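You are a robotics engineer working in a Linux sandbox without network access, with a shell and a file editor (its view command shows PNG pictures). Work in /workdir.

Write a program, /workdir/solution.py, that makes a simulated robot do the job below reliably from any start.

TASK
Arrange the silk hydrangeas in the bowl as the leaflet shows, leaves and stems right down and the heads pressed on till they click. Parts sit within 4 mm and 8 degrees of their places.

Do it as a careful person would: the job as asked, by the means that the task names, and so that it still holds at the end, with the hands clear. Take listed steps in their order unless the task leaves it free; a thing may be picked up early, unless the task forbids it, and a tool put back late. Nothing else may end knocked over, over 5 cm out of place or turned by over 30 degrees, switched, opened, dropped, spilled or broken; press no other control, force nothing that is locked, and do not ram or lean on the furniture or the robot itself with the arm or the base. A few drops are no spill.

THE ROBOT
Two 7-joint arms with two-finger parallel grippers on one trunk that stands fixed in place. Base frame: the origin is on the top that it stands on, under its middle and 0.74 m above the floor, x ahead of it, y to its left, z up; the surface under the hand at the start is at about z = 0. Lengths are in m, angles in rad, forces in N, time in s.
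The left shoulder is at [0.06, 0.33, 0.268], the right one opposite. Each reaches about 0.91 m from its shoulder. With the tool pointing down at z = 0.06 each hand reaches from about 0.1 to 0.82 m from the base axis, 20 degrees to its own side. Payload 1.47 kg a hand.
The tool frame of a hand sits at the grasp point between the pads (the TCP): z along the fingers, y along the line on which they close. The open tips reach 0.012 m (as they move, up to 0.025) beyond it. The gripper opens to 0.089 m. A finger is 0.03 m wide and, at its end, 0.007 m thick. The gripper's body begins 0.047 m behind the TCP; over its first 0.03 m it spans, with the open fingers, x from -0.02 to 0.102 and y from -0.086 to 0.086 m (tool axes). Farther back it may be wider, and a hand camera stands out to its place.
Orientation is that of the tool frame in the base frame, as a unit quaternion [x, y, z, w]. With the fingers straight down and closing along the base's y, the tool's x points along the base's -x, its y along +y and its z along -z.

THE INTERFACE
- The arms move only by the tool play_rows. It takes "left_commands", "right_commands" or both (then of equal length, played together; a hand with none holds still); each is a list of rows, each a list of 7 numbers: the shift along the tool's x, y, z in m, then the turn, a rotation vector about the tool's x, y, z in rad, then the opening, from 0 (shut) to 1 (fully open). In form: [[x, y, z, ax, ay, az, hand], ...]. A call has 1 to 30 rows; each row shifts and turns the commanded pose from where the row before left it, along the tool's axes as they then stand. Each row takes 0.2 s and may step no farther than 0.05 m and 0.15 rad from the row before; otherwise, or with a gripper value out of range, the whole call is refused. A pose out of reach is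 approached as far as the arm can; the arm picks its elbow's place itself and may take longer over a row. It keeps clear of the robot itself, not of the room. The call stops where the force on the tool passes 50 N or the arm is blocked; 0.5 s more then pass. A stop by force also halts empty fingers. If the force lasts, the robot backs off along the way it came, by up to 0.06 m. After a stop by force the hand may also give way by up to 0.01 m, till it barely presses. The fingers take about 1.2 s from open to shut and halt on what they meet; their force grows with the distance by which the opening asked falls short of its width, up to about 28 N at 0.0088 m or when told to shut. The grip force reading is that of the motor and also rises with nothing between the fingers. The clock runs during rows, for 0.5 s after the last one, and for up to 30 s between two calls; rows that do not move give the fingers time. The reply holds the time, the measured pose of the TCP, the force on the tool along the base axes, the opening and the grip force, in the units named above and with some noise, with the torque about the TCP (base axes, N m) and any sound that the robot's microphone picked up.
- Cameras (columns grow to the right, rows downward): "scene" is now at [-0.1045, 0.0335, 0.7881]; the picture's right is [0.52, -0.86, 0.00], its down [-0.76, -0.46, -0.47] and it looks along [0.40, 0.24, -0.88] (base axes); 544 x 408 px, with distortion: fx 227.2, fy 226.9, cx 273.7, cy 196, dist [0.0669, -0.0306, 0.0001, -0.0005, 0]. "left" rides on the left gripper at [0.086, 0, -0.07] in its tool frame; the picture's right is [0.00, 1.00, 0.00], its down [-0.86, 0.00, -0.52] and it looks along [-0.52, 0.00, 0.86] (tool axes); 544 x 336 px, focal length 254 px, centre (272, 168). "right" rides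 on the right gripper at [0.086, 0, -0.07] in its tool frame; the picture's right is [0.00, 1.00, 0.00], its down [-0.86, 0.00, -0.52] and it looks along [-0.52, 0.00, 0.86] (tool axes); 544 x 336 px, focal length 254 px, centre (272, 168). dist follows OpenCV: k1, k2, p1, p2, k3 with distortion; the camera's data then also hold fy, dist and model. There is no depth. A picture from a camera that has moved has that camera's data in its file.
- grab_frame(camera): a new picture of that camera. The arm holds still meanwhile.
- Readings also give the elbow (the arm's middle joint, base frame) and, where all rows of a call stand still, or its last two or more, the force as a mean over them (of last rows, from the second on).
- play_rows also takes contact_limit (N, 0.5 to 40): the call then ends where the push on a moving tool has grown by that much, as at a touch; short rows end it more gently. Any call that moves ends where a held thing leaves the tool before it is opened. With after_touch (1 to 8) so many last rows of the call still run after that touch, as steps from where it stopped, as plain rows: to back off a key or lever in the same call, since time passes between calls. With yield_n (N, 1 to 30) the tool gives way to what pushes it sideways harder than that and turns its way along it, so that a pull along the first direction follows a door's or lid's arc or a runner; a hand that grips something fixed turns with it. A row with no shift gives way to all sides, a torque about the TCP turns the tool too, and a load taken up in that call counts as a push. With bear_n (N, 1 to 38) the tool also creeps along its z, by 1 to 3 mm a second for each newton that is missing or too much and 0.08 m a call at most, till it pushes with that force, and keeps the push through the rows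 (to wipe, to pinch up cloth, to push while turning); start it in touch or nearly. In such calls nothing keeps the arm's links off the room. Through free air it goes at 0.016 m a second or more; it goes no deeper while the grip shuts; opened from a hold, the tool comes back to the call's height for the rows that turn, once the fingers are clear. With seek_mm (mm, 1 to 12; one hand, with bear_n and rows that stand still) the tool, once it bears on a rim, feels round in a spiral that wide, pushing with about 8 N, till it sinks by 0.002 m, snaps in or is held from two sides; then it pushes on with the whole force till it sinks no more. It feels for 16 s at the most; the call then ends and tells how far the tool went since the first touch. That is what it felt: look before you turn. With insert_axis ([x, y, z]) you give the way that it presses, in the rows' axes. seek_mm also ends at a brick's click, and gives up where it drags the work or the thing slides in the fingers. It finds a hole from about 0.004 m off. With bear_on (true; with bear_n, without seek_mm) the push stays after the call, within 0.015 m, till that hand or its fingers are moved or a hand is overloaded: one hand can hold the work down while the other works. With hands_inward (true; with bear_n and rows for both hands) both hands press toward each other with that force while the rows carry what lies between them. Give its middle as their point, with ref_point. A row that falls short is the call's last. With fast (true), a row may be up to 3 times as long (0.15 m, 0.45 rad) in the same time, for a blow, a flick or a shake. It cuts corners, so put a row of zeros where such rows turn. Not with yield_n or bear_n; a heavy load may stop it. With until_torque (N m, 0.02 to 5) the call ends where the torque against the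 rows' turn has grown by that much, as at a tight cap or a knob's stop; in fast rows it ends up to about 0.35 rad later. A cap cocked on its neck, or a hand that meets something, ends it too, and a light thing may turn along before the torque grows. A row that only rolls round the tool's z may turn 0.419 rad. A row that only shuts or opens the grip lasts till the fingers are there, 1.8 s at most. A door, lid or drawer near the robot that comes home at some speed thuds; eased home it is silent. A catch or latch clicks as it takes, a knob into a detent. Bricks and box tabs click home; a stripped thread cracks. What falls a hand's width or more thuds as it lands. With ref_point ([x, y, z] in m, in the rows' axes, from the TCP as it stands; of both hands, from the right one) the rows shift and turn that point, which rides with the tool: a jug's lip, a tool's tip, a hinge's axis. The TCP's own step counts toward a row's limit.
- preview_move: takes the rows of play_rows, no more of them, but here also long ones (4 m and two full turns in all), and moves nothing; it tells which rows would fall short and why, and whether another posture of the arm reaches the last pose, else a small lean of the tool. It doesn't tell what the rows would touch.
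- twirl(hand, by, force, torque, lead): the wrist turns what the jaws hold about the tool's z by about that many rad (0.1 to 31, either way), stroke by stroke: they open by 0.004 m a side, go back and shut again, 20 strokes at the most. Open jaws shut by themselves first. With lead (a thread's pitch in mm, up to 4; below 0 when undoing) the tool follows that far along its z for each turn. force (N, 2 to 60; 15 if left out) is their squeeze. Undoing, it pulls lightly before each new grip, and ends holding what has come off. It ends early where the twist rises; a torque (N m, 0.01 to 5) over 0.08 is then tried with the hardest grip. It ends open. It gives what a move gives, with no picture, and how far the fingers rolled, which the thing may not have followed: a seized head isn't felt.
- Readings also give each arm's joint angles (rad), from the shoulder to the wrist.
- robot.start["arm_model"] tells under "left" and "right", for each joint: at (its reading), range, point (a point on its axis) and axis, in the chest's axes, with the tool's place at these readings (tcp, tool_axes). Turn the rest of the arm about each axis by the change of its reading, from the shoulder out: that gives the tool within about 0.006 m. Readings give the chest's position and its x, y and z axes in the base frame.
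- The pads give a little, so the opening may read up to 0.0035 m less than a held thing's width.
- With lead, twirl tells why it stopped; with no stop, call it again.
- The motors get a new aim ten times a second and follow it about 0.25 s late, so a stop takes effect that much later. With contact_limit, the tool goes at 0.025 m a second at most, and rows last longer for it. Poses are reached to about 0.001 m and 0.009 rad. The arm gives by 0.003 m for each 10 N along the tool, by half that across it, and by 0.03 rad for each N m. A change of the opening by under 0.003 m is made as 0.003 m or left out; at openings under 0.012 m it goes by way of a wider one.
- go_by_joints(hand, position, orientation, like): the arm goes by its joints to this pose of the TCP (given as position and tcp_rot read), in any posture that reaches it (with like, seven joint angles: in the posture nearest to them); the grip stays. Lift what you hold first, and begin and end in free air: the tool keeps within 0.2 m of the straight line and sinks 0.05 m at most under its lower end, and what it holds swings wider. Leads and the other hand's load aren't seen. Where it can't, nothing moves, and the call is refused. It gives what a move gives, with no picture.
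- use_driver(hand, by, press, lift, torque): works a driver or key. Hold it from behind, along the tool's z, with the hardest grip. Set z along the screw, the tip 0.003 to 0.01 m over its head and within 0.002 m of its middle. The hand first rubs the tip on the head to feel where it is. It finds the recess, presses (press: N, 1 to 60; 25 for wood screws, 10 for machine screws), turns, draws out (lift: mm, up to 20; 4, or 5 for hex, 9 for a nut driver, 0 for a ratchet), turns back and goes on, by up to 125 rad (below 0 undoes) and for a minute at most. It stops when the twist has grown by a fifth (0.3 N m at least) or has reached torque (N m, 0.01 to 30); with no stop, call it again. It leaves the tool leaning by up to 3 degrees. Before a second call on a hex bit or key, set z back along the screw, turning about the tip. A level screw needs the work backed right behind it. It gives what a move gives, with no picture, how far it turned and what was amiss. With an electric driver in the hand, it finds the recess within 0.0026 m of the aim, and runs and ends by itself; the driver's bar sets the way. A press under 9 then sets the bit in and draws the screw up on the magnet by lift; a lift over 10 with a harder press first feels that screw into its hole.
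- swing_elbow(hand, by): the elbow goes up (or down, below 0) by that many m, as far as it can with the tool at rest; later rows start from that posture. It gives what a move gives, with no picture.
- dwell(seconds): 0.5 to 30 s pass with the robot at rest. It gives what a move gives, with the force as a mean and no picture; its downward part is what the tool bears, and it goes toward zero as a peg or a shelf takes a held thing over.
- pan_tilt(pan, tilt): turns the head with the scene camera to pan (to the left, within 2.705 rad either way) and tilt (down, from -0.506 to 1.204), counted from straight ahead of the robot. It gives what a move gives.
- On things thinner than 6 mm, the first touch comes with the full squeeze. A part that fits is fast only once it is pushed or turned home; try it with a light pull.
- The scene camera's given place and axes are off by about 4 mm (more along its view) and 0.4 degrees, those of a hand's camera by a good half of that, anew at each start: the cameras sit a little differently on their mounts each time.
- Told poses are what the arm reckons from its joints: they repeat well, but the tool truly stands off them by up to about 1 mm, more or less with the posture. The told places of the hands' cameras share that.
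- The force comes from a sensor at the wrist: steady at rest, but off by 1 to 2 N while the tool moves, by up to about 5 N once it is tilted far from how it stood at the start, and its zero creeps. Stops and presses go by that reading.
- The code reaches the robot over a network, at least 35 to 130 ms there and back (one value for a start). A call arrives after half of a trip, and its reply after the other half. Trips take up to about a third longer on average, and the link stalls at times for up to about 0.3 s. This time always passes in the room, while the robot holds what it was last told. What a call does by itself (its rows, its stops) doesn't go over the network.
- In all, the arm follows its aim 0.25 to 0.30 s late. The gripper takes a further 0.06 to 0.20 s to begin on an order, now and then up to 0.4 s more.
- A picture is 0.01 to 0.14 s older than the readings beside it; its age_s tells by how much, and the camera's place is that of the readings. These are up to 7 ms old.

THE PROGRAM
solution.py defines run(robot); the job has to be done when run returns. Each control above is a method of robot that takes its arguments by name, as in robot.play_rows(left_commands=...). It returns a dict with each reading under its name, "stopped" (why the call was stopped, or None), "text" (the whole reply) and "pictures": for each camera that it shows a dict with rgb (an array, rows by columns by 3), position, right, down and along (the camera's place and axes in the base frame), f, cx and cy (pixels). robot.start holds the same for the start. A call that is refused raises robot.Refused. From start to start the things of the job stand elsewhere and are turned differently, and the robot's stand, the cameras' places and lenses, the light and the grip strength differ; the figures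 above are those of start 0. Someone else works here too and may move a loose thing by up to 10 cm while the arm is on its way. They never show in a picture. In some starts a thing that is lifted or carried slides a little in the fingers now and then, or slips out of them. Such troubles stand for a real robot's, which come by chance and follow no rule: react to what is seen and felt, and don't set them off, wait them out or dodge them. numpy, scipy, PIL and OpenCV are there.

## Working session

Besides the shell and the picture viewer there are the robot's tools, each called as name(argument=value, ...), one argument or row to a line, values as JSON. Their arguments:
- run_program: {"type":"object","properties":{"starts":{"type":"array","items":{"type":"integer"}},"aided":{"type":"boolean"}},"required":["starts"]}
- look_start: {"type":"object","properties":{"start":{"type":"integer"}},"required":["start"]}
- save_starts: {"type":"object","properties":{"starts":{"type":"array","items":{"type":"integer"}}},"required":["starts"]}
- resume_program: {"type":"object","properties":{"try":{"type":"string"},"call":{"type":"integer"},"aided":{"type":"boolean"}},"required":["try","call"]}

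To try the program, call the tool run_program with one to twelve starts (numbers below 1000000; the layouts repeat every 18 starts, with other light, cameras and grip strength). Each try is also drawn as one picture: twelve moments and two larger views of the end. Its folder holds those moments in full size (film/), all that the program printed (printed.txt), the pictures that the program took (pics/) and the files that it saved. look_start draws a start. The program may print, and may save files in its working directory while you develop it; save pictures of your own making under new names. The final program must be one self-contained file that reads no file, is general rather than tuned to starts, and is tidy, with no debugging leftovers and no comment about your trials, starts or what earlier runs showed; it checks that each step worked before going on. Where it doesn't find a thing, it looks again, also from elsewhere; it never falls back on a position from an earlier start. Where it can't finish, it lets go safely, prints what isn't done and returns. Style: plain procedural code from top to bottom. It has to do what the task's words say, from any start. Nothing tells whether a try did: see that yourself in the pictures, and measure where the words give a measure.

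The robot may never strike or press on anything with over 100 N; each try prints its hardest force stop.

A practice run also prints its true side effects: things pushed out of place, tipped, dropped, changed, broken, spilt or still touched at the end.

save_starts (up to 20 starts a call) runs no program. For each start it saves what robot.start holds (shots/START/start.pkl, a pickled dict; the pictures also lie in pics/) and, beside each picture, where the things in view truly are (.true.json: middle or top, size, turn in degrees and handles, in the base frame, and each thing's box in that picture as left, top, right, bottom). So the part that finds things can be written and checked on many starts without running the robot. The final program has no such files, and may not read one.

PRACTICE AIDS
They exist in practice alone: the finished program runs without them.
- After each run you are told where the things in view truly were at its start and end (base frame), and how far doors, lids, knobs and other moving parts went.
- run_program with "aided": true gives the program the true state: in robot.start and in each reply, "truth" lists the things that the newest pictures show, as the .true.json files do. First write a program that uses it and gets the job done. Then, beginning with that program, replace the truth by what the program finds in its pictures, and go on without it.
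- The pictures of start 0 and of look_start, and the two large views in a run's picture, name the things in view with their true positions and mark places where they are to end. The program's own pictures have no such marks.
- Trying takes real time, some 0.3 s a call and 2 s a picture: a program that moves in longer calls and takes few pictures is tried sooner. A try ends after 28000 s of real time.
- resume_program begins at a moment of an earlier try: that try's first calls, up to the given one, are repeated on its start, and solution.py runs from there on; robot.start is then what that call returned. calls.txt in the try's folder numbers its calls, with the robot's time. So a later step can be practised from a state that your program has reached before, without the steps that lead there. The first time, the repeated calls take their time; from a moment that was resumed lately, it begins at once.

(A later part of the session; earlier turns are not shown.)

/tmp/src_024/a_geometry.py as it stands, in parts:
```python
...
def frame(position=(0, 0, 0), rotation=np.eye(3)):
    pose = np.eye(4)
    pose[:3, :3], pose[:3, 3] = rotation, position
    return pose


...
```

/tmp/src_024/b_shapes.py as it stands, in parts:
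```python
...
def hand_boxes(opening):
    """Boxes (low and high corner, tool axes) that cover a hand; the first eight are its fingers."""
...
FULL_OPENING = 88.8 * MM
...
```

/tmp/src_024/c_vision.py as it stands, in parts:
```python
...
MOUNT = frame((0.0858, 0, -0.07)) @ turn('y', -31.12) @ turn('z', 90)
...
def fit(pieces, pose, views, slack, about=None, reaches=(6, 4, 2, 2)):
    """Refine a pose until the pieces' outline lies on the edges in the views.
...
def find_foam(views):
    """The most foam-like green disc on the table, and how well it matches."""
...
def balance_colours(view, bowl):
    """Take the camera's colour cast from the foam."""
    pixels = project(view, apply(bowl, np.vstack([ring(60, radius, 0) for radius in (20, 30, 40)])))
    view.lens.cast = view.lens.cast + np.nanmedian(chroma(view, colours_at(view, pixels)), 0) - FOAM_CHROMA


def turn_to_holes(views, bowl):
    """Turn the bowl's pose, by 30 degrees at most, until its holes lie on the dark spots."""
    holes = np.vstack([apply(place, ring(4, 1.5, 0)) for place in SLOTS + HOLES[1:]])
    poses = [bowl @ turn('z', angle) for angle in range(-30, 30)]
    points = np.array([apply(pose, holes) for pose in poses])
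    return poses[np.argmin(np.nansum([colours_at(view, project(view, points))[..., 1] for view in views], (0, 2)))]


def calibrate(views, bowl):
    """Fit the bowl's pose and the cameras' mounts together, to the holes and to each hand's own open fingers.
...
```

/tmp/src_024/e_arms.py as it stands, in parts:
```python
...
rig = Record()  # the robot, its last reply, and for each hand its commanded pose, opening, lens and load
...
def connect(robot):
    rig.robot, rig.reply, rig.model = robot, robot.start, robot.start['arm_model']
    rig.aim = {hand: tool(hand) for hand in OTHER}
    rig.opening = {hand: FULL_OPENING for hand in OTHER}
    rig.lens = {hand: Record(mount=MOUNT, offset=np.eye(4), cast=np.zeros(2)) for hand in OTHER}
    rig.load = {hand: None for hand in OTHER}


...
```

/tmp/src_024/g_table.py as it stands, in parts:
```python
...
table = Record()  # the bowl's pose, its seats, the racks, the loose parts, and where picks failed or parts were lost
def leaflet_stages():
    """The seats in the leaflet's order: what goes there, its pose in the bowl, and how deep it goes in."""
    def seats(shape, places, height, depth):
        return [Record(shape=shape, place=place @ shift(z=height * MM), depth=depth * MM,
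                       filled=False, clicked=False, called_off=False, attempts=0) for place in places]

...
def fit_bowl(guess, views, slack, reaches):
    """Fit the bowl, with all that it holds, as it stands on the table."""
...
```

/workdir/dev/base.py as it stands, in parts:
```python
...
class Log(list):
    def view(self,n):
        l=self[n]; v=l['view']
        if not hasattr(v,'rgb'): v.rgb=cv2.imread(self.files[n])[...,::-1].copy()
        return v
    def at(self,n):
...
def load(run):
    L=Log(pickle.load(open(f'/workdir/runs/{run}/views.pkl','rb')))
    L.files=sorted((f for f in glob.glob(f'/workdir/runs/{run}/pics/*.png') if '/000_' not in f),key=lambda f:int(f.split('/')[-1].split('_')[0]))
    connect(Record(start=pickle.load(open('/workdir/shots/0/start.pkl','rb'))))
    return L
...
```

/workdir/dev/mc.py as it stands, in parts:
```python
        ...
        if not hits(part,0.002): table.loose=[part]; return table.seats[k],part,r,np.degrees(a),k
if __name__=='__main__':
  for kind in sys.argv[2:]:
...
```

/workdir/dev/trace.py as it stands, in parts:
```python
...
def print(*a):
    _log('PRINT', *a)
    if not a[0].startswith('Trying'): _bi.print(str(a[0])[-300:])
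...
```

run_program(
  starts=[300,301,302,303,304,305,306,307,308,309,310,311],
)

```text
start 300: the program ran to its end; ended at 751 s after 529 calls; force stops 0; side effects: none; picture: runs/024_start300/film.png
truly, at the start (base frame, m): hydrangea leaf middle [0.501, -0.005, 0.015], turned -46.0 degrees; hydrangea leaf middle [0.373, -0.032, 0.038], turned -180.0 degrees; hydrangea leaf middle [0.373, -0.096, 0.038], turned -180.0 degrees; hydrangea leaf middle [0.261, 0.032, 0.038], turned -180.0 degrees; hydrangea leaf middle [0.261, -0.032, 0.038], turned -180.0 degrees; hydrangea leaf middle [0.261, -0.096, 0.038], turned -180.0 degrees; long stem middle [0.402, 0.098, 0.07], turned -90.0 degrees; short stem middle [0.222, 0.098, 0.052], turned -90.0 degrees; short stem middle [0.252, 0.098, 0.052], turned -90.0 degrees; short stem middle [0.282, 0.098, 0.052], turned -90.0 degrees; short stem middle [0.312, 0.098, 0.052], turned -90.0 degrees; short stem middle [0.342, 0.098, 0.052], turned -90.0 degrees; short stem middle [0.372, 0.098, 0.052], turned -90.0 degrees; pink hydrangea head middle [0.322, 0.583, 0.049], turned -90.0 degrees; white hydrangea head middle [0.242, 0.663, 0.049], turned -90.0 degrees; blue hydrangea head middle [0.402, 0.583, 0.049], turned -90.0 degrees
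truly, at the end (base frame, m): hydrangea leaf middle [0.399, 0.23, 0.074], turned -30.0 degrees; hydrangea leaf middle [0.297, 0.406, 0.074], turned 90.0 degrees; hydrangea leaf middle [0.399, 0.347, 0.074], turned 30.0 degrees; hydrangea leaf middle [0.195, 0.229, 0.074], turned -150.0 degrees; hydrangea leaf middle [0.195, 0.347, 0.074], turned 150.0 degrees; hydrangea leaf middle [0.297, 0.171, 0.074], turned -90.0 degrees; long stem middle [0.297, 0.288, 0.099], turned -90.0 degrees; short stem middle [0.237, 0.288, 0.081], turned -30.0 degrees; short stem middle [0.327, 0.236, 0.081], turned -118.0 degrees; short stem middle [0.267, 0.236, 0.081], turned -119.0 degrees; short stem middle [0.357, 0.288, 0.081], turned -149.0 degrees; pink hydrangea head middle [0.297, 0.288, 0.165], turned -90.0 degrees; white hydrangea head middle [0.237, 0.288, 0.129], turned -90.0 degrees; blue hydrangea head middle [0.267, 0.34, 0.129], turned -60.0 degrees; white hydrangea head middle [0.327, 0.34, 0.129], turned -90.0 degrees; blue hydrangea head middle [0.267, 0.237, 0.129], turned -120.0 degrees
Trying again: the leaf shifted in the fingers.
The arrangement is complete.

start 301: the program ran to its end; ended at 735 s after 502 calls; force stops 0; side effects: none; picture: runs/024_start301/film.png
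truly, at the start (base frame, m): hydrangea leaf middle [0.373, 0.032, 0.038], turned -180.0 degrees; hydrangea leaf middle [0.373, -0.032, 0.038], turned -180.0 degrees; hydrangea leaf middle [0.373, -0.096, 0.038], turned -180.0 degrees; hydrangea leaf middle [0.261, 0.032, 0.038], turned -180.0 degrees; hydrangea leaf middle [0.261, -0.032, 0.038], turned -180.0 degrees; hydrangea leaf middle [0.251, -0.115, 0.023], turned -7.0 degrees; long stem middle [0.402, 0.098, 0.07], turned -90.0 degrees; short stem middle [0.372, 0.098, 0.052], turned -90.0 degrees; pink hydrangea head middle [0.322, 0.583, 0.049], turned -90.0 degrees; white hydrangea head middle [0.242, 0.663, 0.049], turned -90.0 degrees; blue hydrangea head middle [0.402, 0.583, 0.049], turned -90.0 degrees; white hydrangea head middle [0.322, 0.663, 0.049], turned -90.0 degrees; blue hydrangea head middle [0.242, 0.503, 0.049], turned -90.0 degrees; white hydrangea head middle [0.322, 0.503, 0.049], turned -90.0 degrees; blue hydrangea head middle [0.242, 0.583, 0.049], turned -90.0 degrees; purple face cloth middle [0.605, -0.022, 0.027], its own corners [[0.596, 0.076, 0.003], [0.665, -0.026, 0.005], [0.569, -0.135, 0.003], [0.665, 0.006, 0.048]], 21% lying open
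truly, at the end (base frame, m): hydrangea leaf middle [0.399, 0.347, 0.074], turned 30.0 degrees; hydrangea leaf middle [0.297, 0.406, 0.074], turned 90.0 degrees; hydrangea leaf middle [0.297, 0.171, 0.074], turned -90.0 degrees; hydrangea leaf middle [0.195, 0.347, 0.074], turned 150.0 degrees; hydrangea leaf middle [0.195, 0.229, 0.074], turned -150.0 degrees; hydrangea leaf middle [0.399, 0.23, 0.074], turned -30.0 degrees; long stem middle [0.297, 0.288, 0.099], turned -90.0 degrees; short stem middle [0.327, 0.236, 0.081], turned -59.0 degrees; short stem middle [0.267, 0.236, 0.081], turned -62.0 degrees; short stem middle [0.357, 0.288, 0.081], turned -135.0 degrees; short stem middle [0.237, 0.288, 0.081], turned -45.0 degrees; pink hydrangea head middle [0.297, 0.288, 0.165], turned -90.0 degrees; white hydrangea head middle [0.237, 0.288, 0.129], turned -90.0 degrees; blue hydrangea head middle [0.267, 0.34, 0.129], turned -60.0 degrees; white hydrangea head middle [0.327, 0.34, 0.129], turned -90.0 degrees; blue hydrangea head middle [0.267, 0.236, 0.129], turned -121.0 degrees
Trying again: the short stem shifted in the fingers.
The arrangement is complete.

start 302: the program ran to its end; ended at 716 s after 501 calls; force stops 0; side effects: none; picture: runs/024_start302/film.png
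truly, at the start (base frame, m): hydrangea leaf middle [0.373, 0.032, 0.038], turned -180.0 degrees; hydrangea leaf middle [0.373, -0.032, 0.038], turned -180.0 degrees; hydrangea leaf middle [0.373, -0.096, 0.038], turned -180.0 degrees; hydrangea leaf middle [0.261, 0.032, 0.038], turned -180.0 degrees; hydrangea leaf middle [0.261, -0.032, 0.038], turned -180.0 degrees; hydrangea leaf middle [0.261, -0.096, 0.038], turned -180.0 degrees; long stem middle [0.402, 0.098, 0.07], turned -90.0 degrees; short stem middle [0.222, 0.098, 0.052], turned -90.0 degrees; short stem middle [0.252, 0.098, 0.052], turned -90.0 degrees; short stem middle [0.282, 0.098, 0.052], turned -90.0 degrees; short stem middle [0.312, 0.098, 0.052], turned -90.0 degrees; short stem middle [0.342, 0.098, 0.052], turned -90.0 degrees; short stem middle [0.372, 0.098, 0.052], turned -90.0 degrees; pink hydrangea head middle [0.322, 0.583, 0.049], turned -90.0 degrees; white hydrangea head middle [0.242, 0.663, 0.049], turned -90.0 degrees; blue hydrangea head middle [0.402, 0.583, 0.049], turned -90.0 degrees
truly, at the end (base frame, m): hydrangea leaf middle [0.195, 0.347, 0.074], turned 150.0 degrees; hydrangea leaf middle [0.297, 0.171, 0.074], turned -90.0 degrees; hydrangea leaf middle [0.399, 0.229, 0.074], turned -30.0 degrees; hydrangea leaf middle [0.297, 0.406, 0.074], turned 90.0 degrees; hydrangea leaf middle [0.195, 0.229, 0.074], turned -150.0 degrees; hydrangea leaf middle [0.399, 0.347, 0.074], turned 30.0 degrees; long stem middle [0.296, 0.288, 0.099], turned -90.0 degrees; short stem middle [0.237, 0.288, 0.081], turned -150.0 degrees; short stem middle [0.327, 0.236, 0.081], turned -119.0 degrees; short stem middle [0.267, 0.236, 0.081], turned -61.0 degrees; short stem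 middle [0.357, 0.289, 0.081], turned -150.0 degrees; pink hydrangea head middle [0.295, 0.289, 0.165], turned -90.0 degrees; white hydrangea head middle [0.237, 0.288, 0.129], turned -90.0 degrees; blue hydrangea head middle [0.265, 0.341, 0.129], turned -60.0 degrees; white hydrangea head middle [0.327, 0.34, 0.129], turned -90.0 degrees; blue hydrangea head middle [0.267, 0.236, 0.129], turned -121.0 degrees
Trying again: the short stem shifted in the fingers.
The arrangement is complete.

start 303: the program ran to its end; ended at 742 s after 511 calls; force stops 0; side effects: none; picture: runs/024_start303/film.png
truly, at the start (base frame, m): hydrangea leaf middle [0.488, 0.036, 0.016], turned 146.0 degrees; hydrangea leaf middle [0.373, -0.032, 0.038], turned 180.0 degrees; hydrangea leaf middle [0.373, -0.096, 0.038], turned 180.0 degrees; hydrangea leaf middle [0.261, 0.032, 0.038], turned 180.0 degrees; hydrangea leaf middle [0.261, -0.032, 0.038], turned 180.0 degrees; hydrangea leaf middle [0.261, -0.096, 0.038], turned 180.0 degrees; long stem middle [0.402, 0.098, 0.07], turned -90.0 degrees; short stem middle [0.222, 0.098, 0.052], turned -90.0 degrees; short stem middle [0.252, 0.098, 0.052], turned -90.0 degrees; short stem middle [0.282, 0.098, 0.052], turned -90.0 degrees; short stem middle [0.312, 0.098, 0.052], turned -90.0 degrees; short stem middle [0.342, 0.098, 0.052], turned -90.0 degrees; short stem middle [0.372, 0.098, 0.052], turned -90.0 degrees; pink hydrangea head middle [0.322, 0.583, 0.049], turned -90.0 degrees; blue hydrangea head middle [0.402, 0.583, 0.049], turned -90.0 degrees; white hydrangea head middle [0.322, 0.663, 0.049], turned -90.0 degrees
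truly, at the end (base frame, m): hydrangea leaf middle [0.399, 0.229, 0.074], turned -30.0 degrees; hydrangea leaf middle [0.297, 0.405, 0.074], turned 90.0 degrees; hydrangea leaf middle [0.399, 0.347, 0.074], turned 30.0 degrees; hydrangea leaf middle [0.196, 0.229, 0.074], turned -150.0 degrees; hydrangea leaf middle [0.195, 0.346, 0.074], turned 150.0 degrees; hydrangea leaf middle [0.298, 0.17, 0.074], turned -90.0 degrees; long stem middle [0.297, 0.288, 0.099], turned -90.0 degrees; short stem middle [0.237, 0.287, 0.081], turned -43.0 degrees; short stem middle [0.327, 0.236, 0.081], turned -44.0 degrees; short stem middle [0.268, 0.236, 0.081], turned -61.0 degrees; short stem middle [0.358, 0.288, 0.081], turned -149.0 degrees; pink hydrangea head middle [0.297, 0.288, 0.165], turned -90.0 degrees; white hydrangea head middle [0.327, 0.34, 0.129], turned -90.0 degrees; blue hydrangea head middle [0.358, 0.288, 0.129], turned 0.0 degrees; white hydrangea head middle [0.237, 0.287, 0.129], turned -89.0 degrees; blue hydrangea head middle [0.268, 0.236, 0.129], turned -120.0 degrees
The arrangement is complete.

start 304: the program ran to its end; ended at 694 s after 494 calls; force stops 0; side effects: none; picture: runs/024_start304/film.png
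truly, at the start (base frame, m): hydrangea leaf middle [0.373, 0.032, 0.038], turned 180.0 degrees; hydrangea leaf middle [0.373, -0.032, 0.038], turned 180.0 degrees; hydrangea leaf middle [0.373, -0.096, 0.038], turned 180.0 degrees; hydrangea leaf middle [0.261, 0.032, 0.038], turned 180.0 degrees; hydrangea leaf middle [0.261, -0.032, 0.038], turned 180.0 degrees; hydrangea leaf middle [0.261, -0.096, 0.038], turned 180.0 degrees; long stem middle [0.402, 0.098, 0.07], turned -90.0 degrees; short stem middle [0.222, 0.098, 0.052], turned -90.0 degrees; short stem middle [0.252, 0.098, 0.052], turned -90.0 degrees; short stem middle [0.282, 0.098, 0.052], turned -90.0 degrees; short stem middle [0.312, 0.098, 0.052], turned -90.0 degrees; short stem middle [0.342, 0.098, 0.052], turned -90.0 degrees; short stem middle [0.372, 0.098, 0.052], turned -90.0 degrees; pink hydrangea head middle [0.322, 0.583, 0.049], turned -90.0 degrees; blue hydrangea head middle [0.402, 0.583, 0.049], turned -90.0 degrees; white hydrangea head middle [0.322, 0.663, 0.049], turned -90.0 degrees
truly, at the end (base frame, m): hydrangea leaf middle [0.195, 0.347, 0.074], turned 150.0 degrees; hydrangea leaf middle [0.296, 0.17, 0.074], turned -90.0 degrees; hydrangea leaf middle [0.399, 0.229, 0.074], turned -30.0 degrees; hydrangea leaf middle [0.195, 0.23, 0.074], turned -150.0 degrees; hydrangea leaf middle [0.298, 0.405, 0.074], turned 90.0 degrees; hydrangea leaf middle [0.399, 0.346, 0.074], turned 30.0 degrees; long stem middle [0.297, 0.288, 0.099], turned -91.0 degrees; short stem middle [0.326, 0.235, 0.081], turned -58.0 degrees; short stem middle [0.267, 0.236, 0.081], turned -61.0 degrees; short stem middle [0.356, 0.287, 0.081], turned -31.0 degrees; short stem middle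 [0.237, 0.288, 0.081], turned -31.0 degrees; pink hydrangea head middle [0.297, 0.288, 0.165], turned -97.0 degrees; white hydrangea head middle [0.327, 0.34, 0.129], turned -91.0 degrees; blue hydrangea head middle [0.267, 0.34, 0.129], turned -66.0 degrees; white hydrangea head middle [0.236, 0.288, 0.129], turned -90.0 degrees; blue hydrangea head middle [0.267, 0.236, 0.129], turned -121.0 degrees
The arrangement is complete.

start 305: the program ran to its end; ended at 719 s after 504 calls; force stops 0; side effects: none; picture: runs/024_start305/film.png
truly, at the start (base frame, m): hydrangea leaf middle [0.373, 0.032, 0.038], turned -180.0 degrees; hydrangea leaf middle [0.485, -0.022, 0.023], turned -90.0 degrees; hydrangea leaf middle [0.373, -0.096, 0.038], turned -180.0 degrees; hydrangea leaf middle [0.261, 0.032, 0.038], turned -180.0 degrees; hydrangea leaf middle [0.261, -0.032, 0.038], turned -180.0 degrees; hydrangea leaf middle [0.261, -0.096, 0.038], turned -180.0 degrees; long stem middle [0.402, 0.098, 0.07], turned -90.0 degrees; short stem middle [0.252, 0.098, 0.052], turned -90.0 degrees; short stem middle [0.282, 0.098, 0.052], turned -90.0 degrees; short stem middle [0.312, 0.098, 0.052], turned -90.0 degrees; short stem middle [0.342, 0.098, 0.052], turned -90.0 degrees; short stem middle [0.372, 0.098, 0.052], turned -90.0 degrees; pink hydrangea head middle [0.322, 0.583, 0.049], turned -90.0 degrees; white hydrangea head middle [0.242, 0.663, 0.049], turned -90.0 degrees; blue hydrangea head middle [0.402, 0.583, 0.049], turned -90.0 degrees; white hydrangea head middle [0.322, 0.663, 0.049], turned -90.0 degrees
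truly, at the end (base frame, m): hydrangea leaf middle [0.399, 0.347, 0.074], turned 30.0 degrees; hydrangea leaf middle [0.399, 0.229, 0.074], turned -30.0 degrees; hydrangea leaf middle [0.297, 0.171, 0.074], turned -90.0 degrees; hydrangea leaf middle [0.195, 0.347, 0.074], turned 150.0 degrees; hydrangea leaf middle [0.195, 0.229, 0.074], turned -150.0 degrees; hydrangea leaf middle [0.297, 0.406, 0.074], turned 90.0 degrees; long stem middle [0.297, 0.29, 0.099], turned -75.0 degrees; short stem middle [0.357, 0.288, 0.081], turned -30.0 degrees; short stem middle [0.327, 0.236, 0.081], turned -120.0 degrees; short stem middle [0.267, 0.236, 0.081], turned -61.0 degrees; short stem middle [0.237, 0.288, 0.081], turned -110.0 degrees; pink hydrangea head middle [0.297, 0.292, 0.165], turned -90.0 degrees; white hydrangea head middle [0.327, 0.34, 0.129], turned -89.0 degrees; blue hydrangea head middle [0.267, 0.34, 0.129], turned -60.0 degrees; white hydrangea head middle [0.237, 0.288, 0.129], turned -90.0 degrees; blue hydrangea head middle [0.266, 0.236, 0.129], turned -121.0 degrees
Trying again: the leaf shifted in the fingers.
The arrangement is complete.

start 306: the program ran to its end; ended at 711 s after 522 calls; force stops 0; side effects: none; picture: runs/024_start306/film.png
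truly, at the start (base frame, m): hydrangea leaf middle [0.407, 0.05, 0.027], turned -1.0 degrees; hydrangea leaf middle [0.373, -0.032, 0.038], turned -180.0 degrees; hydrangea leaf middle [0.373, -0.096, 0.038], turned -180.0 degrees; hydrangea leaf middle [0.261, 0.032, 0.038], turned -180.0 degrees; hydrangea leaf middle [0.261, -0.032, 0.038], turned -180.0 degrees; hydrangea leaf middle [0.244, -0.133, 0.019], turned 30.0 degrees; long stem middle [0.402, 0.098, 0.07], turned -90.0 degrees; short stem middle [0.312, 0.098, 0.052], turned -90.0 degrees; short stem middle [0.342, 0.098, 0.052], turned -90.0 degrees; short stem middle [0.372, 0.098, 0.052], turned -90.0 degrees; pink hydrangea head middle [0.322, 0.583, 0.049], turned -90.0 degrees; blue hydrangea head middle [0.402, 0.583, 0.049], turned -90.0 degrees; white hydrangea head middle [0.322, 0.663, 0.049], turned -90.0 degrees; white hydrangea head middle [0.322, 0.503, 0.049], turned -90.0 degrees; blue hydrangea head middle [0.242, 0.583, 0.049], turned -90.0 degrees; leaflet middle [0.63, 0.348, 0.133], turned -90.0 degrees
truly, at the end (base frame, m): hydrangea leaf middle [0.399, 0.347, 0.074], turned 30.0 degrees; hydrangea leaf middle [0.297, 0.406, 0.074], turned 90.0 degrees; hydrangea leaf middle [0.297, 0.171, 0.074], turned -90.0 degrees; hydrangea leaf middle [0.195, 0.346, 0.074], turned 150.0 degrees; hydrangea leaf middle [0.195, 0.229, 0.074], turned -150.0 degrees; hydrangea leaf middle [0.399, 0.229, 0.074], turned -30.0 degrees; long stem middle [0.298, 0.288, 0.099], turned -90.0 degrees; short stem middle [0.237, 0.288, 0.081], turned -151.0 degrees; short stem middle [0.327, 0.236, 0.081], turned -58.0 degrees; short stem middle [0.267, 0.236, 0.081], turned -73.0 degrees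; short stem middle [0.357, 0.288, 0.081], turned 53.0 degrees; pink hydrangea head middle [0.298, 0.288, 0.165], turned -90.0 degrees; white hydrangea head middle [0.327, 0.34, 0.129], turned -90.0 degrees; blue hydrangea head middle [0.357, 0.288, 0.129], turned 0.0 degrees; white hydrangea head middle [0.237, 0.288, 0.129], turned -90.0 degrees; blue hydrangea head middle [0.267, 0.236, 0.129], turned -125.0 degrees
The arrangement is complete.

start 307: the program ran to its end; ended at 695 s after 501 calls; force stops 0; side effects: none; picture: runs/024_start307/film.png
truly, at the start (base frame, m): hydrangea leaf middle [0.373, 0.032, 0.038], turned -180.0 degrees; hydrangea leaf middle [0.373, -0.032, 0.038], turned -180.0 degrees; hydrangea leaf middle [0.373, -0.096, 0.038], turned -180.0 degrees; hydrangea leaf middle [0.261, 0.032, 0.038], turned -180.0 degrees; hydrangea leaf middle [0.261, -0.032, 0.038], turned -180.0 degrees; hydrangea leaf middle [0.261, -0.096, 0.038], turned -180.0 degrees; long stem middle [0.402, 0.098, 0.07], turned -90.0 degrees; short stem middle [0.312, 0.098, 0.052], turned -90.0 degrees; short stem middle [0.342, 0.098, 0.052], turned -90.0 degrees; short stem middle [0.372, 0.098, 0.052], turned -90.0 degrees; pink hydrangea head middle [0.322, 0.583, 0.049], turned -90.0 degrees; white hydrangea head middle [0.242, 0.663, 0.049], turned -90.0 degrees; blue hydrangea head middle [0.402, 0.583, 0.049], turned -90.0 degrees; white hydrangea head middle [0.322, 0.663, 0.049], turned -90.0 degrees; blue hydrangea head middle [0.242, 0.503, 0.049], turned -90.0 degrees; white hydrangea head middle [0.322, 0.503, 0.049], turned -90.0 degrees
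truly, at the end (base frame, m): hydrangea leaf middle [0.399, 0.229, 0.074], turned -30.0 degrees; hydrangea leaf middle [0.298, 0.406, 0.074], turned 90.0 degrees; hydrangea leaf middle [0.399, 0.346, 0.074], turned 30.0 degrees; hydrangea leaf middle [0.195, 0.347, 0.074], turned 150.0 degrees; hydrangea leaf middle [0.195, 0.23, 0.074], turned -150.0 degrees; hydrangea leaf middle [0.297, 0.171, 0.074], turned -90.0 degrees; long stem middle [0.297, 0.288, 0.099], turned -90.0 degrees; short stem middle [0.327, 0.236, 0.081], turned -59.0 degrees; short stem middle [0.267, 0.237, 0.081], turned -62.0 degrees; short stem middle [0.357, 0.288, 0.081], turned -90.0 degrees; short stem middle [0.237, 0.288, 0.081], turned -135.0 degrees; pink hydrangea head middle [0.297, 0.288, 0.165], turned -91.0 degrees; white hydrangea head middle [0.237, 0.288, 0.129], turned -91.0 degrees; blue hydrangea head middle [0.267, 0.341, 0.129], turned -61.0 degrees; white hydrangea head middle [0.327, 0.341, 0.129], turned -91.0 degrees; blue hydrangea head middle [0.266, 0.238, 0.129], turned -121.0 degrees
The arrangement is complete.

start 308: the program ran to its end; ended at 687 s after 507 calls; force stops 0; side effects: none; picture: runs/024_start308/film.png
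truly, at the start (base frame, m): hydrangea leaf middle [0.373, 0.032, 0.038], turned 180.0 degrees; hydrangea leaf middle [0.373, -0.032, 0.038], turned 180.0 degrees; hydrangea leaf middle [0.373, -0.096, 0.038], turned 180.0 degrees; hydrangea leaf middle [0.261, 0.032, 0.038], turned 180.0 degrees; hydrangea leaf middle [0.261, -0.032, 0.038], turned 180.0 degrees; hydrangea leaf middle [0.261, -0.096, 0.038], turned 180.0 degrees; long stem middle [0.402, 0.098, 0.07], turned -90.0 degrees; short stem middle [0.312, 0.098, 0.052], turned -90.0 degrees; short stem middle [0.342, 0.098, 0.052], turned -90.0 degrees; short stem middle [0.372, 0.098, 0.052], turned -90.0 degrees; pink hydrangea head middle [0.322, 0.583, 0.049], turned -90.0 degrees; white hydrangea head middle [0.242, 0.663, 0.049], turned -90.0 degrees; blue hydrangea head middle [0.402, 0.583, 0.049], turned -90.0 degrees; white hydrangea head middle [0.322, 0.663, 0.049], turned -90.0 degrees; blue hydrangea head middle [0.242, 0.503, 0.049], turned -90.0 degrees; white hydrangea head middle [0.322, 0.503, 0.049], turned -90.0 degrees
truly, at the end (base frame, m): hydrangea leaf middle [0.195, 0.346, 0.074], turned 150.0 degrees; hydrangea leaf middle [0.297, 0.17, 0.074], turned -90.0 degrees; hydrangea leaf middle [0.399, 0.23, 0.074], turned -30.0 degrees; hydrangea leaf middle [0.297, 0.406, 0.074], turned 90.0 degrees; hydrangea leaf middle [0.195, 0.229, 0.074], turned -150.0 degrees; hydrangea leaf middle [0.399, 0.347, 0.074], turned 30.0 degrees; long stem middle [0.297, 0.288, 0.099], turned -90.0 degrees; short stem middle [0.357, 0.288, 0.081], turned 151.0 degrees; short stem middle [0.327, 0.236, 0.081], turned -61.0 degrees; short stem middle [0.267, 0.236, 0.081], turned -120.0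 degrees; short stem middle [0.237, 0.288, 0.081], turned -29.0 degrees; pink hydrangea head middle [0.297, 0.288, 0.165], turned -90.0 degrees; white hydrangea head middle [0.327, 0.34, 0.129], turned -95.0 degrees; blue hydrangea head middle [0.267, 0.34, 0.129], turned -60.0 degrees; white hydrangea head middle [0.237, 0.288, 0.129], turned -90.0 degrees; blue hydrangea head middle [0.267, 0.236, 0.129], turned -120.0 degrees
The arrangement is complete.

start 309: the program ran to its end; ended at 696 s after 501 calls; force stops 0; side effects: none; picture: runs/024_start309/film.png
truly, at the start (base frame, m): hydrangea leaf middle [0.373, 0.032, 0.038], turned 180.0 degrees; hydrangea leaf middle [0.373, -0.032, 0.038], turned 180.0 degrees; hydrangea leaf middle [0.373, -0.096, 0.038], turned 180.0 degrees; hydrangea leaf middle [0.261, 0.032, 0.038], turned 180.0 degrees; hydrangea leaf middle [0.261, -0.032, 0.038], turned 180.0 degrees; hydrangea leaf middle [0.261, -0.096, 0.038], turned 180.0 degrees; long stem middle [0.402, 0.098, 0.07], turned -90.0 degrees; short stem middle [0.312, 0.098, 0.052], turned -90.0 degrees; short stem middle [0.342, 0.098, 0.052], turned -90.0 degrees; short stem middle [0.372, 0.098, 0.052], turned -90.0 degrees; pink hydrangea head middle [0.322, 0.583, 0.049], turned -90.0 degrees; white hydrangea head middle [0.242, 0.663, 0.049], turned -90.0 degrees; blue hydrangea head middle [0.402, 0.583, 0.049], turned -90.0 degrees; white hydrangea head middle [0.322, 0.663, 0.049], turned -90.0 degrees; blue hydrangea head middle [0.242, 0.503, 0.049], turned -90.0 degrees; white hydrangea head middle [0.322, 0.503, 0.049], turned -90.0 degrees
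truly, at the end (base frame, m): hydrangea leaf middle [0.399, 0.229, 0.074], turned -30.0 degrees; hydrangea leaf middle [0.297, 0.405, 0.074], turned 90.0 degrees; hydrangea leaf middle [0.399, 0.346, 0.074], turned 30.0 degrees; hydrangea leaf middle [0.195, 0.229, 0.074], turned -150.0 degrees; hydrangea leaf middle [0.195, 0.347, 0.074], turned 150.0 degrees; hydrangea leaf middle [0.297, 0.17, 0.074], turned -90.0 degrees; long stem middle [0.297, 0.288, 0.099], turned -90.0 degrees; short stem middle [0.237, 0.288, 0.081], turned -134.0 degrees; short stem middle [0.327, 0.236, 0.081], turned -44.0 degrees; short stem middle [0.267, 0.236, 0.081], turned -47.0 degrees; short stem middle [0.357, 0.288, 0.081], turned -150.0 degrees; pink hydrangea head middle [0.297, 0.288, 0.165], turned -90.0 degrees; white hydrangea head middle [0.237, 0.288, 0.129], turned -90.0 degrees; blue hydrangea head middle [0.267, 0.34, 0.129], turned -60.0 degrees; white hydrangea head middle [0.325, 0.339, 0.129], turned -90.0 degrees; blue hydrangea head middle [0.267, 0.236, 0.129], turned -120.0 degrees
The arrangement is complete.

start 310: the program ran to its end; ended at 711 s after 516 calls; force stops 0; side effects: none; picture: runs/024_start310/film.png
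truly, at the start (base frame, m): hydrangea leaf middle [0.373, 0.032, 0.038], turned -180.0 degrees; hydrangea leaf middle [0.373, -0.032, 0.038], turned -180.0 degrees; hydrangea leaf middle [0.486, -0.053, 0.023], turned -103.0 degrees; hydrangea leaf middle [0.261, 0.032, 0.038], turned -180.0 degrees; hydrangea leaf middle [0.261, -0.032, 0.038], turned -180.0 degrees; hydrangea leaf middle [0.261, -0.096, 0.038], turned -180.0 degrees; long stem middle [0.402, 0.098, 0.07], turned -90.0 degrees; short stem middle [0.222, 0.098, 0.052], turned -90.0 degrees; short stem middle [0.252, 0.098, 0.052], turned -90.0 degrees; short stem middle [0.282, 0.098, 0.052], turned -90.0 degrees; short stem middle [0.312, 0.098, 0.052], turned -90.0 degrees; short stem middle [0.342, 0.098, 0.052], turned -90.0 degrees; short stem middle [0.372, 0.098, 0.052], turned -90.0 degrees; pink hydrangea head middle [0.322, 0.583, 0.049], turned -90.0 degrees; white hydrangea head middle [0.242, 0.663, 0.049], turned -90.0 degrees; blue hydrangea head middle [0.402, 0.583, 0.049], turned -90.0 degrees
truly, at the end (base frame, m): hydrangea leaf middle [0.399, 0.346, 0.074], turned 30.0 degrees; hydrangea leaf middle [0.298, 0.406, 0.074], turned 90.0 degrees; hydrangea leaf middle [0.399, 0.229, 0.074], turned -30.0 degrees; hydrangea leaf middle [0.195, 0.347, 0.074], turned 150.0 degrees; hydrangea leaf middle [0.195, 0.229, 0.074], turned -150.0 degrees; hydrangea leaf middle [0.297, 0.171, 0.074], turned -90.0 degrees; long stem middle [0.297, 0.288, 0.099], turned -91.0 degrees; short stem middle [0.327, 0.236, 0.081], turned -104.0 degrees; short stem middle [0.357, 0.288, 0.081], turned -150.0 degrees; short stem middle [0.267, 0.236, 0.081], turned -119.0 degrees; short stem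 middle [0.237, 0.288, 0.081], turned 0.0 degrees; pink hydrangea head middle [0.297, 0.288, 0.165], turned -90.0 degrees; white hydrangea head middle [0.327, 0.34, 0.129], turned -90.0 degrees; blue hydrangea head middle [0.267, 0.34, 0.129], turned -60.0 degrees; white hydrangea head middle [0.237, 0.288, 0.129], turned -90.0 degrees; blue hydrangea head middle [0.267, 0.236, 0.129], turned -120.0 degrees
The arrangement is complete.

start 311: the program ran to its end; ended at 710 s after 504 calls; force stops 0; side effects: none; picture: runs/024_start311/film.png
truly, at the start (base frame, m): hydrangea leaf middle [0.47, 0.058, 0.016], turned 169.0 degrees; hydrangea leaf middle [0.373, -0.032, 0.038], turned 180.0 degrees; hydrangea leaf middle [0.373, -0.096, 0.038], turned 180.0 degrees; hydrangea leaf middle [0.261, 0.032, 0.038], turned 180.0 degrees; hydrangea leaf middle [0.261, -0.032, 0.038], turned 180.0 degrees; hydrangea leaf middle [0.261, -0.096, 0.038], turned 180.0 degrees; long stem middle [0.402, 0.098, 0.07], turned -90.0 degrees; short stem middle [0.222, 0.098, 0.052], turned -90.0 degrees; short stem middle [0.252, 0.098, 0.052], turned -90.0 degrees; short stem middle [0.282, 0.098, 0.052], turned -90.0 degrees; short stem middle [0.312, 0.098, 0.052], turned -90.0 degrees; short stem middle [0.342, 0.098, 0.052], turned -90.0 degrees; short stem middle [0.372, 0.098, 0.052], turned -90.0 degrees; pink hydrangea head middle [0.322, 0.583, 0.049], turned -90.0 degrees; white hydrangea head middle [0.242, 0.663, 0.049], turned -90.0 degrees; blue hydrangea head middle [0.402, 0.583, 0.049], turned -90.0 degrees
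truly, at the end (base frame, m): hydrangea leaf middle [0.195, 0.347, 0.074], turned 150.0 degrees; hydrangea leaf middle [0.298, 0.17, 0.074], turned -90.0 degrees; hydrangea leaf middle [0.399, 0.229, 0.074], turned -30.0 degrees; hydrangea leaf middle [0.297, 0.405, 0.074], turned 90.0 degrees; hydrangea leaf middle [0.195, 0.229, 0.074], turned -150.0 degrees; hydrangea leaf middle [0.399, 0.347, 0.074], turned 30.0 degrees; long stem middle [0.297, 0.288, 0.099], turned -90.0 degrees; short stem middle [0.357, 0.288, 0.081], turned -30.0 degrees; short stem middle [0.327, 0.236, 0.081], turned -58.0 degrees; short stem middle [0.268, 0.236, 0.081], turned -61.0 degrees; short stem middle [0.237, 0.287, 0.081], turned -150.0 degrees; pink hydrangea head middle [0.297, 0.289, 0.165], turned -90.0 degrees; white hydrangea head middle [0.327, 0.34, 0.129], turned -90.0 degrees; blue hydrangea head middle [0.357, 0.288, 0.129], turned 180.0 degrees; white hydrangea head middle [0.237, 0.287, 0.129], turned -90.0 degrees; blue hydrangea head middle [0.268, 0.236, 0.129], turned -120.0 degrees
Trying again: the long stem shifted in the fingers.
The arrangement is complete.
```

```bash
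cd /workdir; ls runs/024_start305/pics | tail -12; python3 -c "
import json,glob; f=sorted(glob.glob('runs/024_start305/pics/*.json'))[-1]; print(open(f).read()[:600])"; tail -28 runs/024_start305/calls.txt | tr '\n' ';'; sed -n '/^def load/,$p' dev/base.py
cat > dev/u43.py <<'EOF'
exec(open('/workdir/dev/base.py').read())
def off(seat, views):
    colour, edges = seat.shape.pieces[0]; goal = table.bowl @ seat.place
    pose, s = fit([(colour, edges)], goal, views, [3]*3+[0.1]*3)
    return np.r_[(pose-goal)[:3,3]*1000, s*10]
for d in sorted(glob.glob('runs/02[23]_*')):
    L=load(d[5:]); n=len(L); k=max(i for i in range(n) if L[i]['who']=='put_in')
    L.at(n-1); seat=table.seats[-1]
    last=[L.view(i) for i in range(k+1,n)]
    a=off(seat,[L.view(k-1),L.view(k)]); b=off(seat,last); c=off(seat,[L.view(k)])
    old=table.bowl
    table.bowl,s=fit_bowl(table.bowl,last,2,(3,2,2))
    print(d[14:], 'after', a, 'own', c[:2], 'round', b, 'refit bowl', off(seat,last)[:2], (table.bowl-old)[:2,3]*1000)
EOF
python3 dev/u43.py
```

```text
534_left.json
534_left.png
543_right.json
543_right.png
544_left.json
544_left.png
548_left.json
548_left.png
551_left.json
551_left.png
553_left.json
553_left.png
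{"position": [0.2588, 0.4256, 0.3012], "right": [0.9651, 0.2619, 0.0007], "down": [0.2217, -0.8181, 0.5307], "along": [0.1396, -0.5121, -0.8475], "f": 253.9, "cx": 272.0, "cy": 168.0, "age_s": 0.024}
477 681.2 s play_rows;478 683.2 s play_rows;479 685.2 s play_rows;480 687.0 s play_rows;481 688.6 s play_rows;482 690.8 s play_rows;483 693.0 s play_rows;484 693.1 s grab_frame;485 693.2 s grab_frame;486 694.6 s play_rows;487 695.5 s play_rows;488 696.3 s play_rows;489 697.2 s play_rows;490 698.0 s play_rows;491 700.1 s play_rows;492 701.4 s play_rows;493 702.4 s play_rows;494 702.6 s grab_frame;495 702.7 s grab_frame;496 704.1 s play_rows;497 706.8 s play_rows;498 708.8 s go_by_joints;499 708.9 s grab_frame;500 711.4 s go_by_joints;501 711.5 s grab_frame;502 714.0 s go_by_joints;503 714.0 s grab_frame;504 719.1 s play_rows;def load(run):
    L=Log(pickle.load(open(f'/workdir/runs/{run}/views.pkl','rb')))
    L.files=sorted((f for f in glob.glob(f'/workdir/runs/{run}/pics/*.png') if '/000_' not in f),key=lambda f:int(f.split('/')[-1].split('_')[0]))
    connect(Record(start=pickle.load(open('/workdir/shots/0/start.pkl','rb'))))
    return L
CEN={'leaf': (0.0447, 0, 0.0219), 'long stem': (0, 0, 0.0525), 'short stem': (0, 0, 0.0345)}
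def truth_of(l,shape,pose):
    c=apply(pose,CEN.get(shape.name,(0,0,0.025)))
    T=[t for t in l['truth'] if 'centre' in t and t['name']!='leaflet' and all(w in t['name'] for w in shape.name.split())]
    if not T: return None,None
    t=min(T,key=lambda t:np.linalg.norm(t['centre']-c)); return (c-t['centre'])*1000,t
def dd(a,b):
    s=untwist(inverse(a)@b); return np.r_[s[:3]*1000,np.degrees(s[3:])]
216 after [-1.1  1.8  1.2  7.9] own [-1.2  1.6] round [-1.1  1.2  0.5  7.8] refit bowl [-0.9  0.6] [-0.2  0.6]
220 after [0.3 1.4 1.9 8.6] own [-0.3  1.4] round [0.3 0.7 0.7 8. ] refit bowl [0.4 0.2] [-0.1  0.5]
221 after [1.5 0.7 1.9 8. ] own [0.6 0.8] round [1.3 0.3 0.1 7.8] refit bowl [ 1.1 -0.2] [0.2 0.5]
222 after [-0.4  1.   0.9  8.1] own [-0.8  1. ] round [-0.1 -0.3  0.7  8. ] refit bowl [-0.3 -0.6] [0.1 0.4]
223 after [0.1 1.8 1.6 8.1] own [-0.4  1.9] round [-0.3  0.9  0.5  8.1] refit bowl [-0.3  0.4] [0.  0.5]
224 after [1.4 0.4 1.2 8.5] own [0.5 0.6] round [ 1.1 -0.4  0.2  8.4] refit bowl [ 1.  -0.5] [ 0.1 -0. ]
225 after [-0.8  1.4  2.1  7.9] own [-1.6  1.5] round [-0.9  0.6  0.8  7.8] refit bowl [-1.1  0.6] [ 0.2 -0. ]
226 after [0.  1.2 1.6 8.4] own [-0.4  1.3] round [0.3 0.4 0.8 8.1] refit bowl [0.1 0.3] [0.2 0.2]
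227 after [-0.6  1.3  1.1  8.3] own [-0.6  1.3] round [-0.2  0.5  0.8  8. ] refit bowl [-0.2 -0.1] [-0.1  0.6]
228 after [0.3 1.3 0.3 7.9] own [0.3 1.5] round [0.8 0.7 0.5 7.7] refit bowl [0.5 0.4] [0.3 0.3]
229 after [0.2 1.  1.9 8.2] own [-0.8  1.2] round [-0.1  0.4  0.4  8.3] refit bowl [-0.3  0.2] [0.2 0.2]
231 after [1.9 1.6 1.3 8.4] own [0.6 1.8] round [1.6 0.6 0.2 7.8] refit bowl [1.2 0.2] [0.4 0.4]
234 after [-0.2  0.7  0.5  8.2] own [-0.4  0.9] round [0.2 0.1 0.9 7.7] refit bowl [ 0.1 -0.2] [0.1 0.4]
235 after [-0.1  1.7  1.7  8.3] own [-0.7  1.9] round [-0.4  1.   0.6  8.1] refit bowl [-0.3  0.7] [-0.1  0.2]
236 after [0.  0.9 1.6 8.2] own [-0.5  0.9] round [-0.4 -0.2  0.7  8.1] refit bowl [ 0.  -0.6] [-0.5  0.5]
237 after [0.5 1.9 1.5 8.1] own [0.2 1.9] round [0.7 0.7 0.2 8.1] refit bowl [0.3 0.6] [0.3 0.1]
238 after [-0.5  1.6  0.9  8.2] own [-0.8  1.7] round [-0.2  0.5 -0.6  8. ] refit bowl [-0.4  0.2] [0.2 0.4]
240 after [0.4 1.2 2.  8.3] own [-0.2  1.2] round [0.3 0.2 1.1 8. ] refit bowl [ 0.2 -0.1] [0.1 0.2]
242 after [-1.   1.3  1.6  7.7] own [-1.4  1.4] round [-1.2  0.6  0.5  7.9] refit bowl [-1.1  0.4] [-0.1  0.3]
246 after [1.3 1.2 2.  8.2] own [0.6 1.3] round [1.4 0.5 1.  8.1] refit bowl [ 1.2 -0. ] [0.1 0.6]
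248 after [-0.4  0.9  0.   7.7] own [-0.3  1. ] round [-0.  -0.1  1.   7.8] refit bowl [ 0.2 -0.5] [-0.3  0.4]
249 after [-0.   1.8  1.5  8.1] own [-0.3  1.8] round [-0.4  0.9  0.1  8. ] refit bowl [-0.5  0.5] [0.2 0.4]
250 after [-1.2  1.3  1.7  8.1] own [-0.9  1.2] round [-1.   0.2  0.7  7.9] refit bowl [-0.5  0.1] [-0.6  0.1]
251 after [-0.3  1.2  1.1  8.1] own [-0.4  1.2] round [-0.   0.2  0.7  7.9] refit bowl [ 0.  -0.1] [-0.1  0.3]
```

```bash
cd /workdir; cat > dev/u44.py <<'EOF'
# replay of an untraced run: calibrate on its first pictures, then measure every seat in its last ones
exec(open('/workdir/dev/base.py').read())
import json
def replay(run):
    connect(Record(start=pickle.load(open('/workdir/shots/0/start.pkl','rb'))))
    files=sorted((f for f in glob.glob(f'/workdir/runs/{run}/pics/*.png') if '/000_' not in f),key=lambda f:int(f.split('/')[-1].split('_')[0]))
    def view(f, opening=FULL_OPENING):
        j=json.load(open(f[:-3]+'json')); hand=f.split('_')[-1][:-4]
        R=np.array([j['right'],j['down'],j['along']]).T@MOUNT[:3,:3].T
        t=frame(np.array(j['position'])-R@MOUNT[:3,3],R)
        return Record(rgb=cv2.imread(f)[...,::-1].copy(),f=j['f'],centre=np.array([j['cx'],j['cy']]),hands=[(t,hand_boxes(opening)[:8])],lens=rig.lens[hand],tool=t,hand=hand)
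    left=[view(f) for f in files[1:4]]; right=[view(f) for f in files[4:6]]
    bowl,m=find_foam(right+left); balance_colours(right[0],bowl); balance_colours(left[0],bowl)
    table.bowl,s=calibrate(right+left,turn_to_holes(right+left,bowl))
    table.seats=sum(leaflet_stages(),[])
    for seat in table.seats: seat.filled=True
    return files, view
def off(seat, views):
    colour, edges = seat.shape.pieces[0]; goal = table.bowl @ seat.place
    pose, s = fit([(colour, edges)], goal, views, [3]*3+[0.1]*3)
    return np.r_[(pose-goal)[:3,3]*1000, s*10]
if __name__=='__main__' and sys.argv[0].endswith('u44.py'):
  for run in sys.argv[1:]:
    files,view=replay(run); seat=table.seats[-1]
    after=[view(f,0.066) for f in files[-5:-3]]; last=[view(f) for f in files[-3:]]
    print(run[9:], table.bowl[:3,3]*1000, 'after', off(seat,after), 'own', off(seat,after[1:])[:2], 'round', off(seat,last), [off(seat,[v])[:2] for v in last])
EOF
python3 dev/u44.py 024_start305 024_start302 024_start300 024_start311
```

```text
305 [296.7 287.6  72.6] after [-0.1  4.3  1.8  8.3] own [-0.2  4.5] round [-0.2  4.   0.7  8.4] [array([-0.2,  3.3]), array([0.1, 4. ]), array([0.5, 0.9])]
302 [295.4 289.1  72.9] after [-0.7  1.4  2.3  8.3] own [-1.5  1.6] round [-0.8  1.3  0.6  7.6] [array([-0.8,  1.3]), array([-0.1,  1. ]), array([-0.6, -0.2])]
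300 [295.7 287.9  75.5] after [0.6 0.5 0.8 8.3] own [-0.1  0.6] round [ 0.3 -0.3  0.5  7.7] [array([0.1, 0.6]), array([ 0.5, -0.2]), array([ 0.8, -0.4])]
311 [298.2 288.5  72.8] after [0.1 2.5 1.7 8.1] own [-0.3  2.6] round [0.4 1.7 0.2 8.2] [array([0.3, 1.3]), array([0.6, 1.6]), array([0.6, 1. ])]
```

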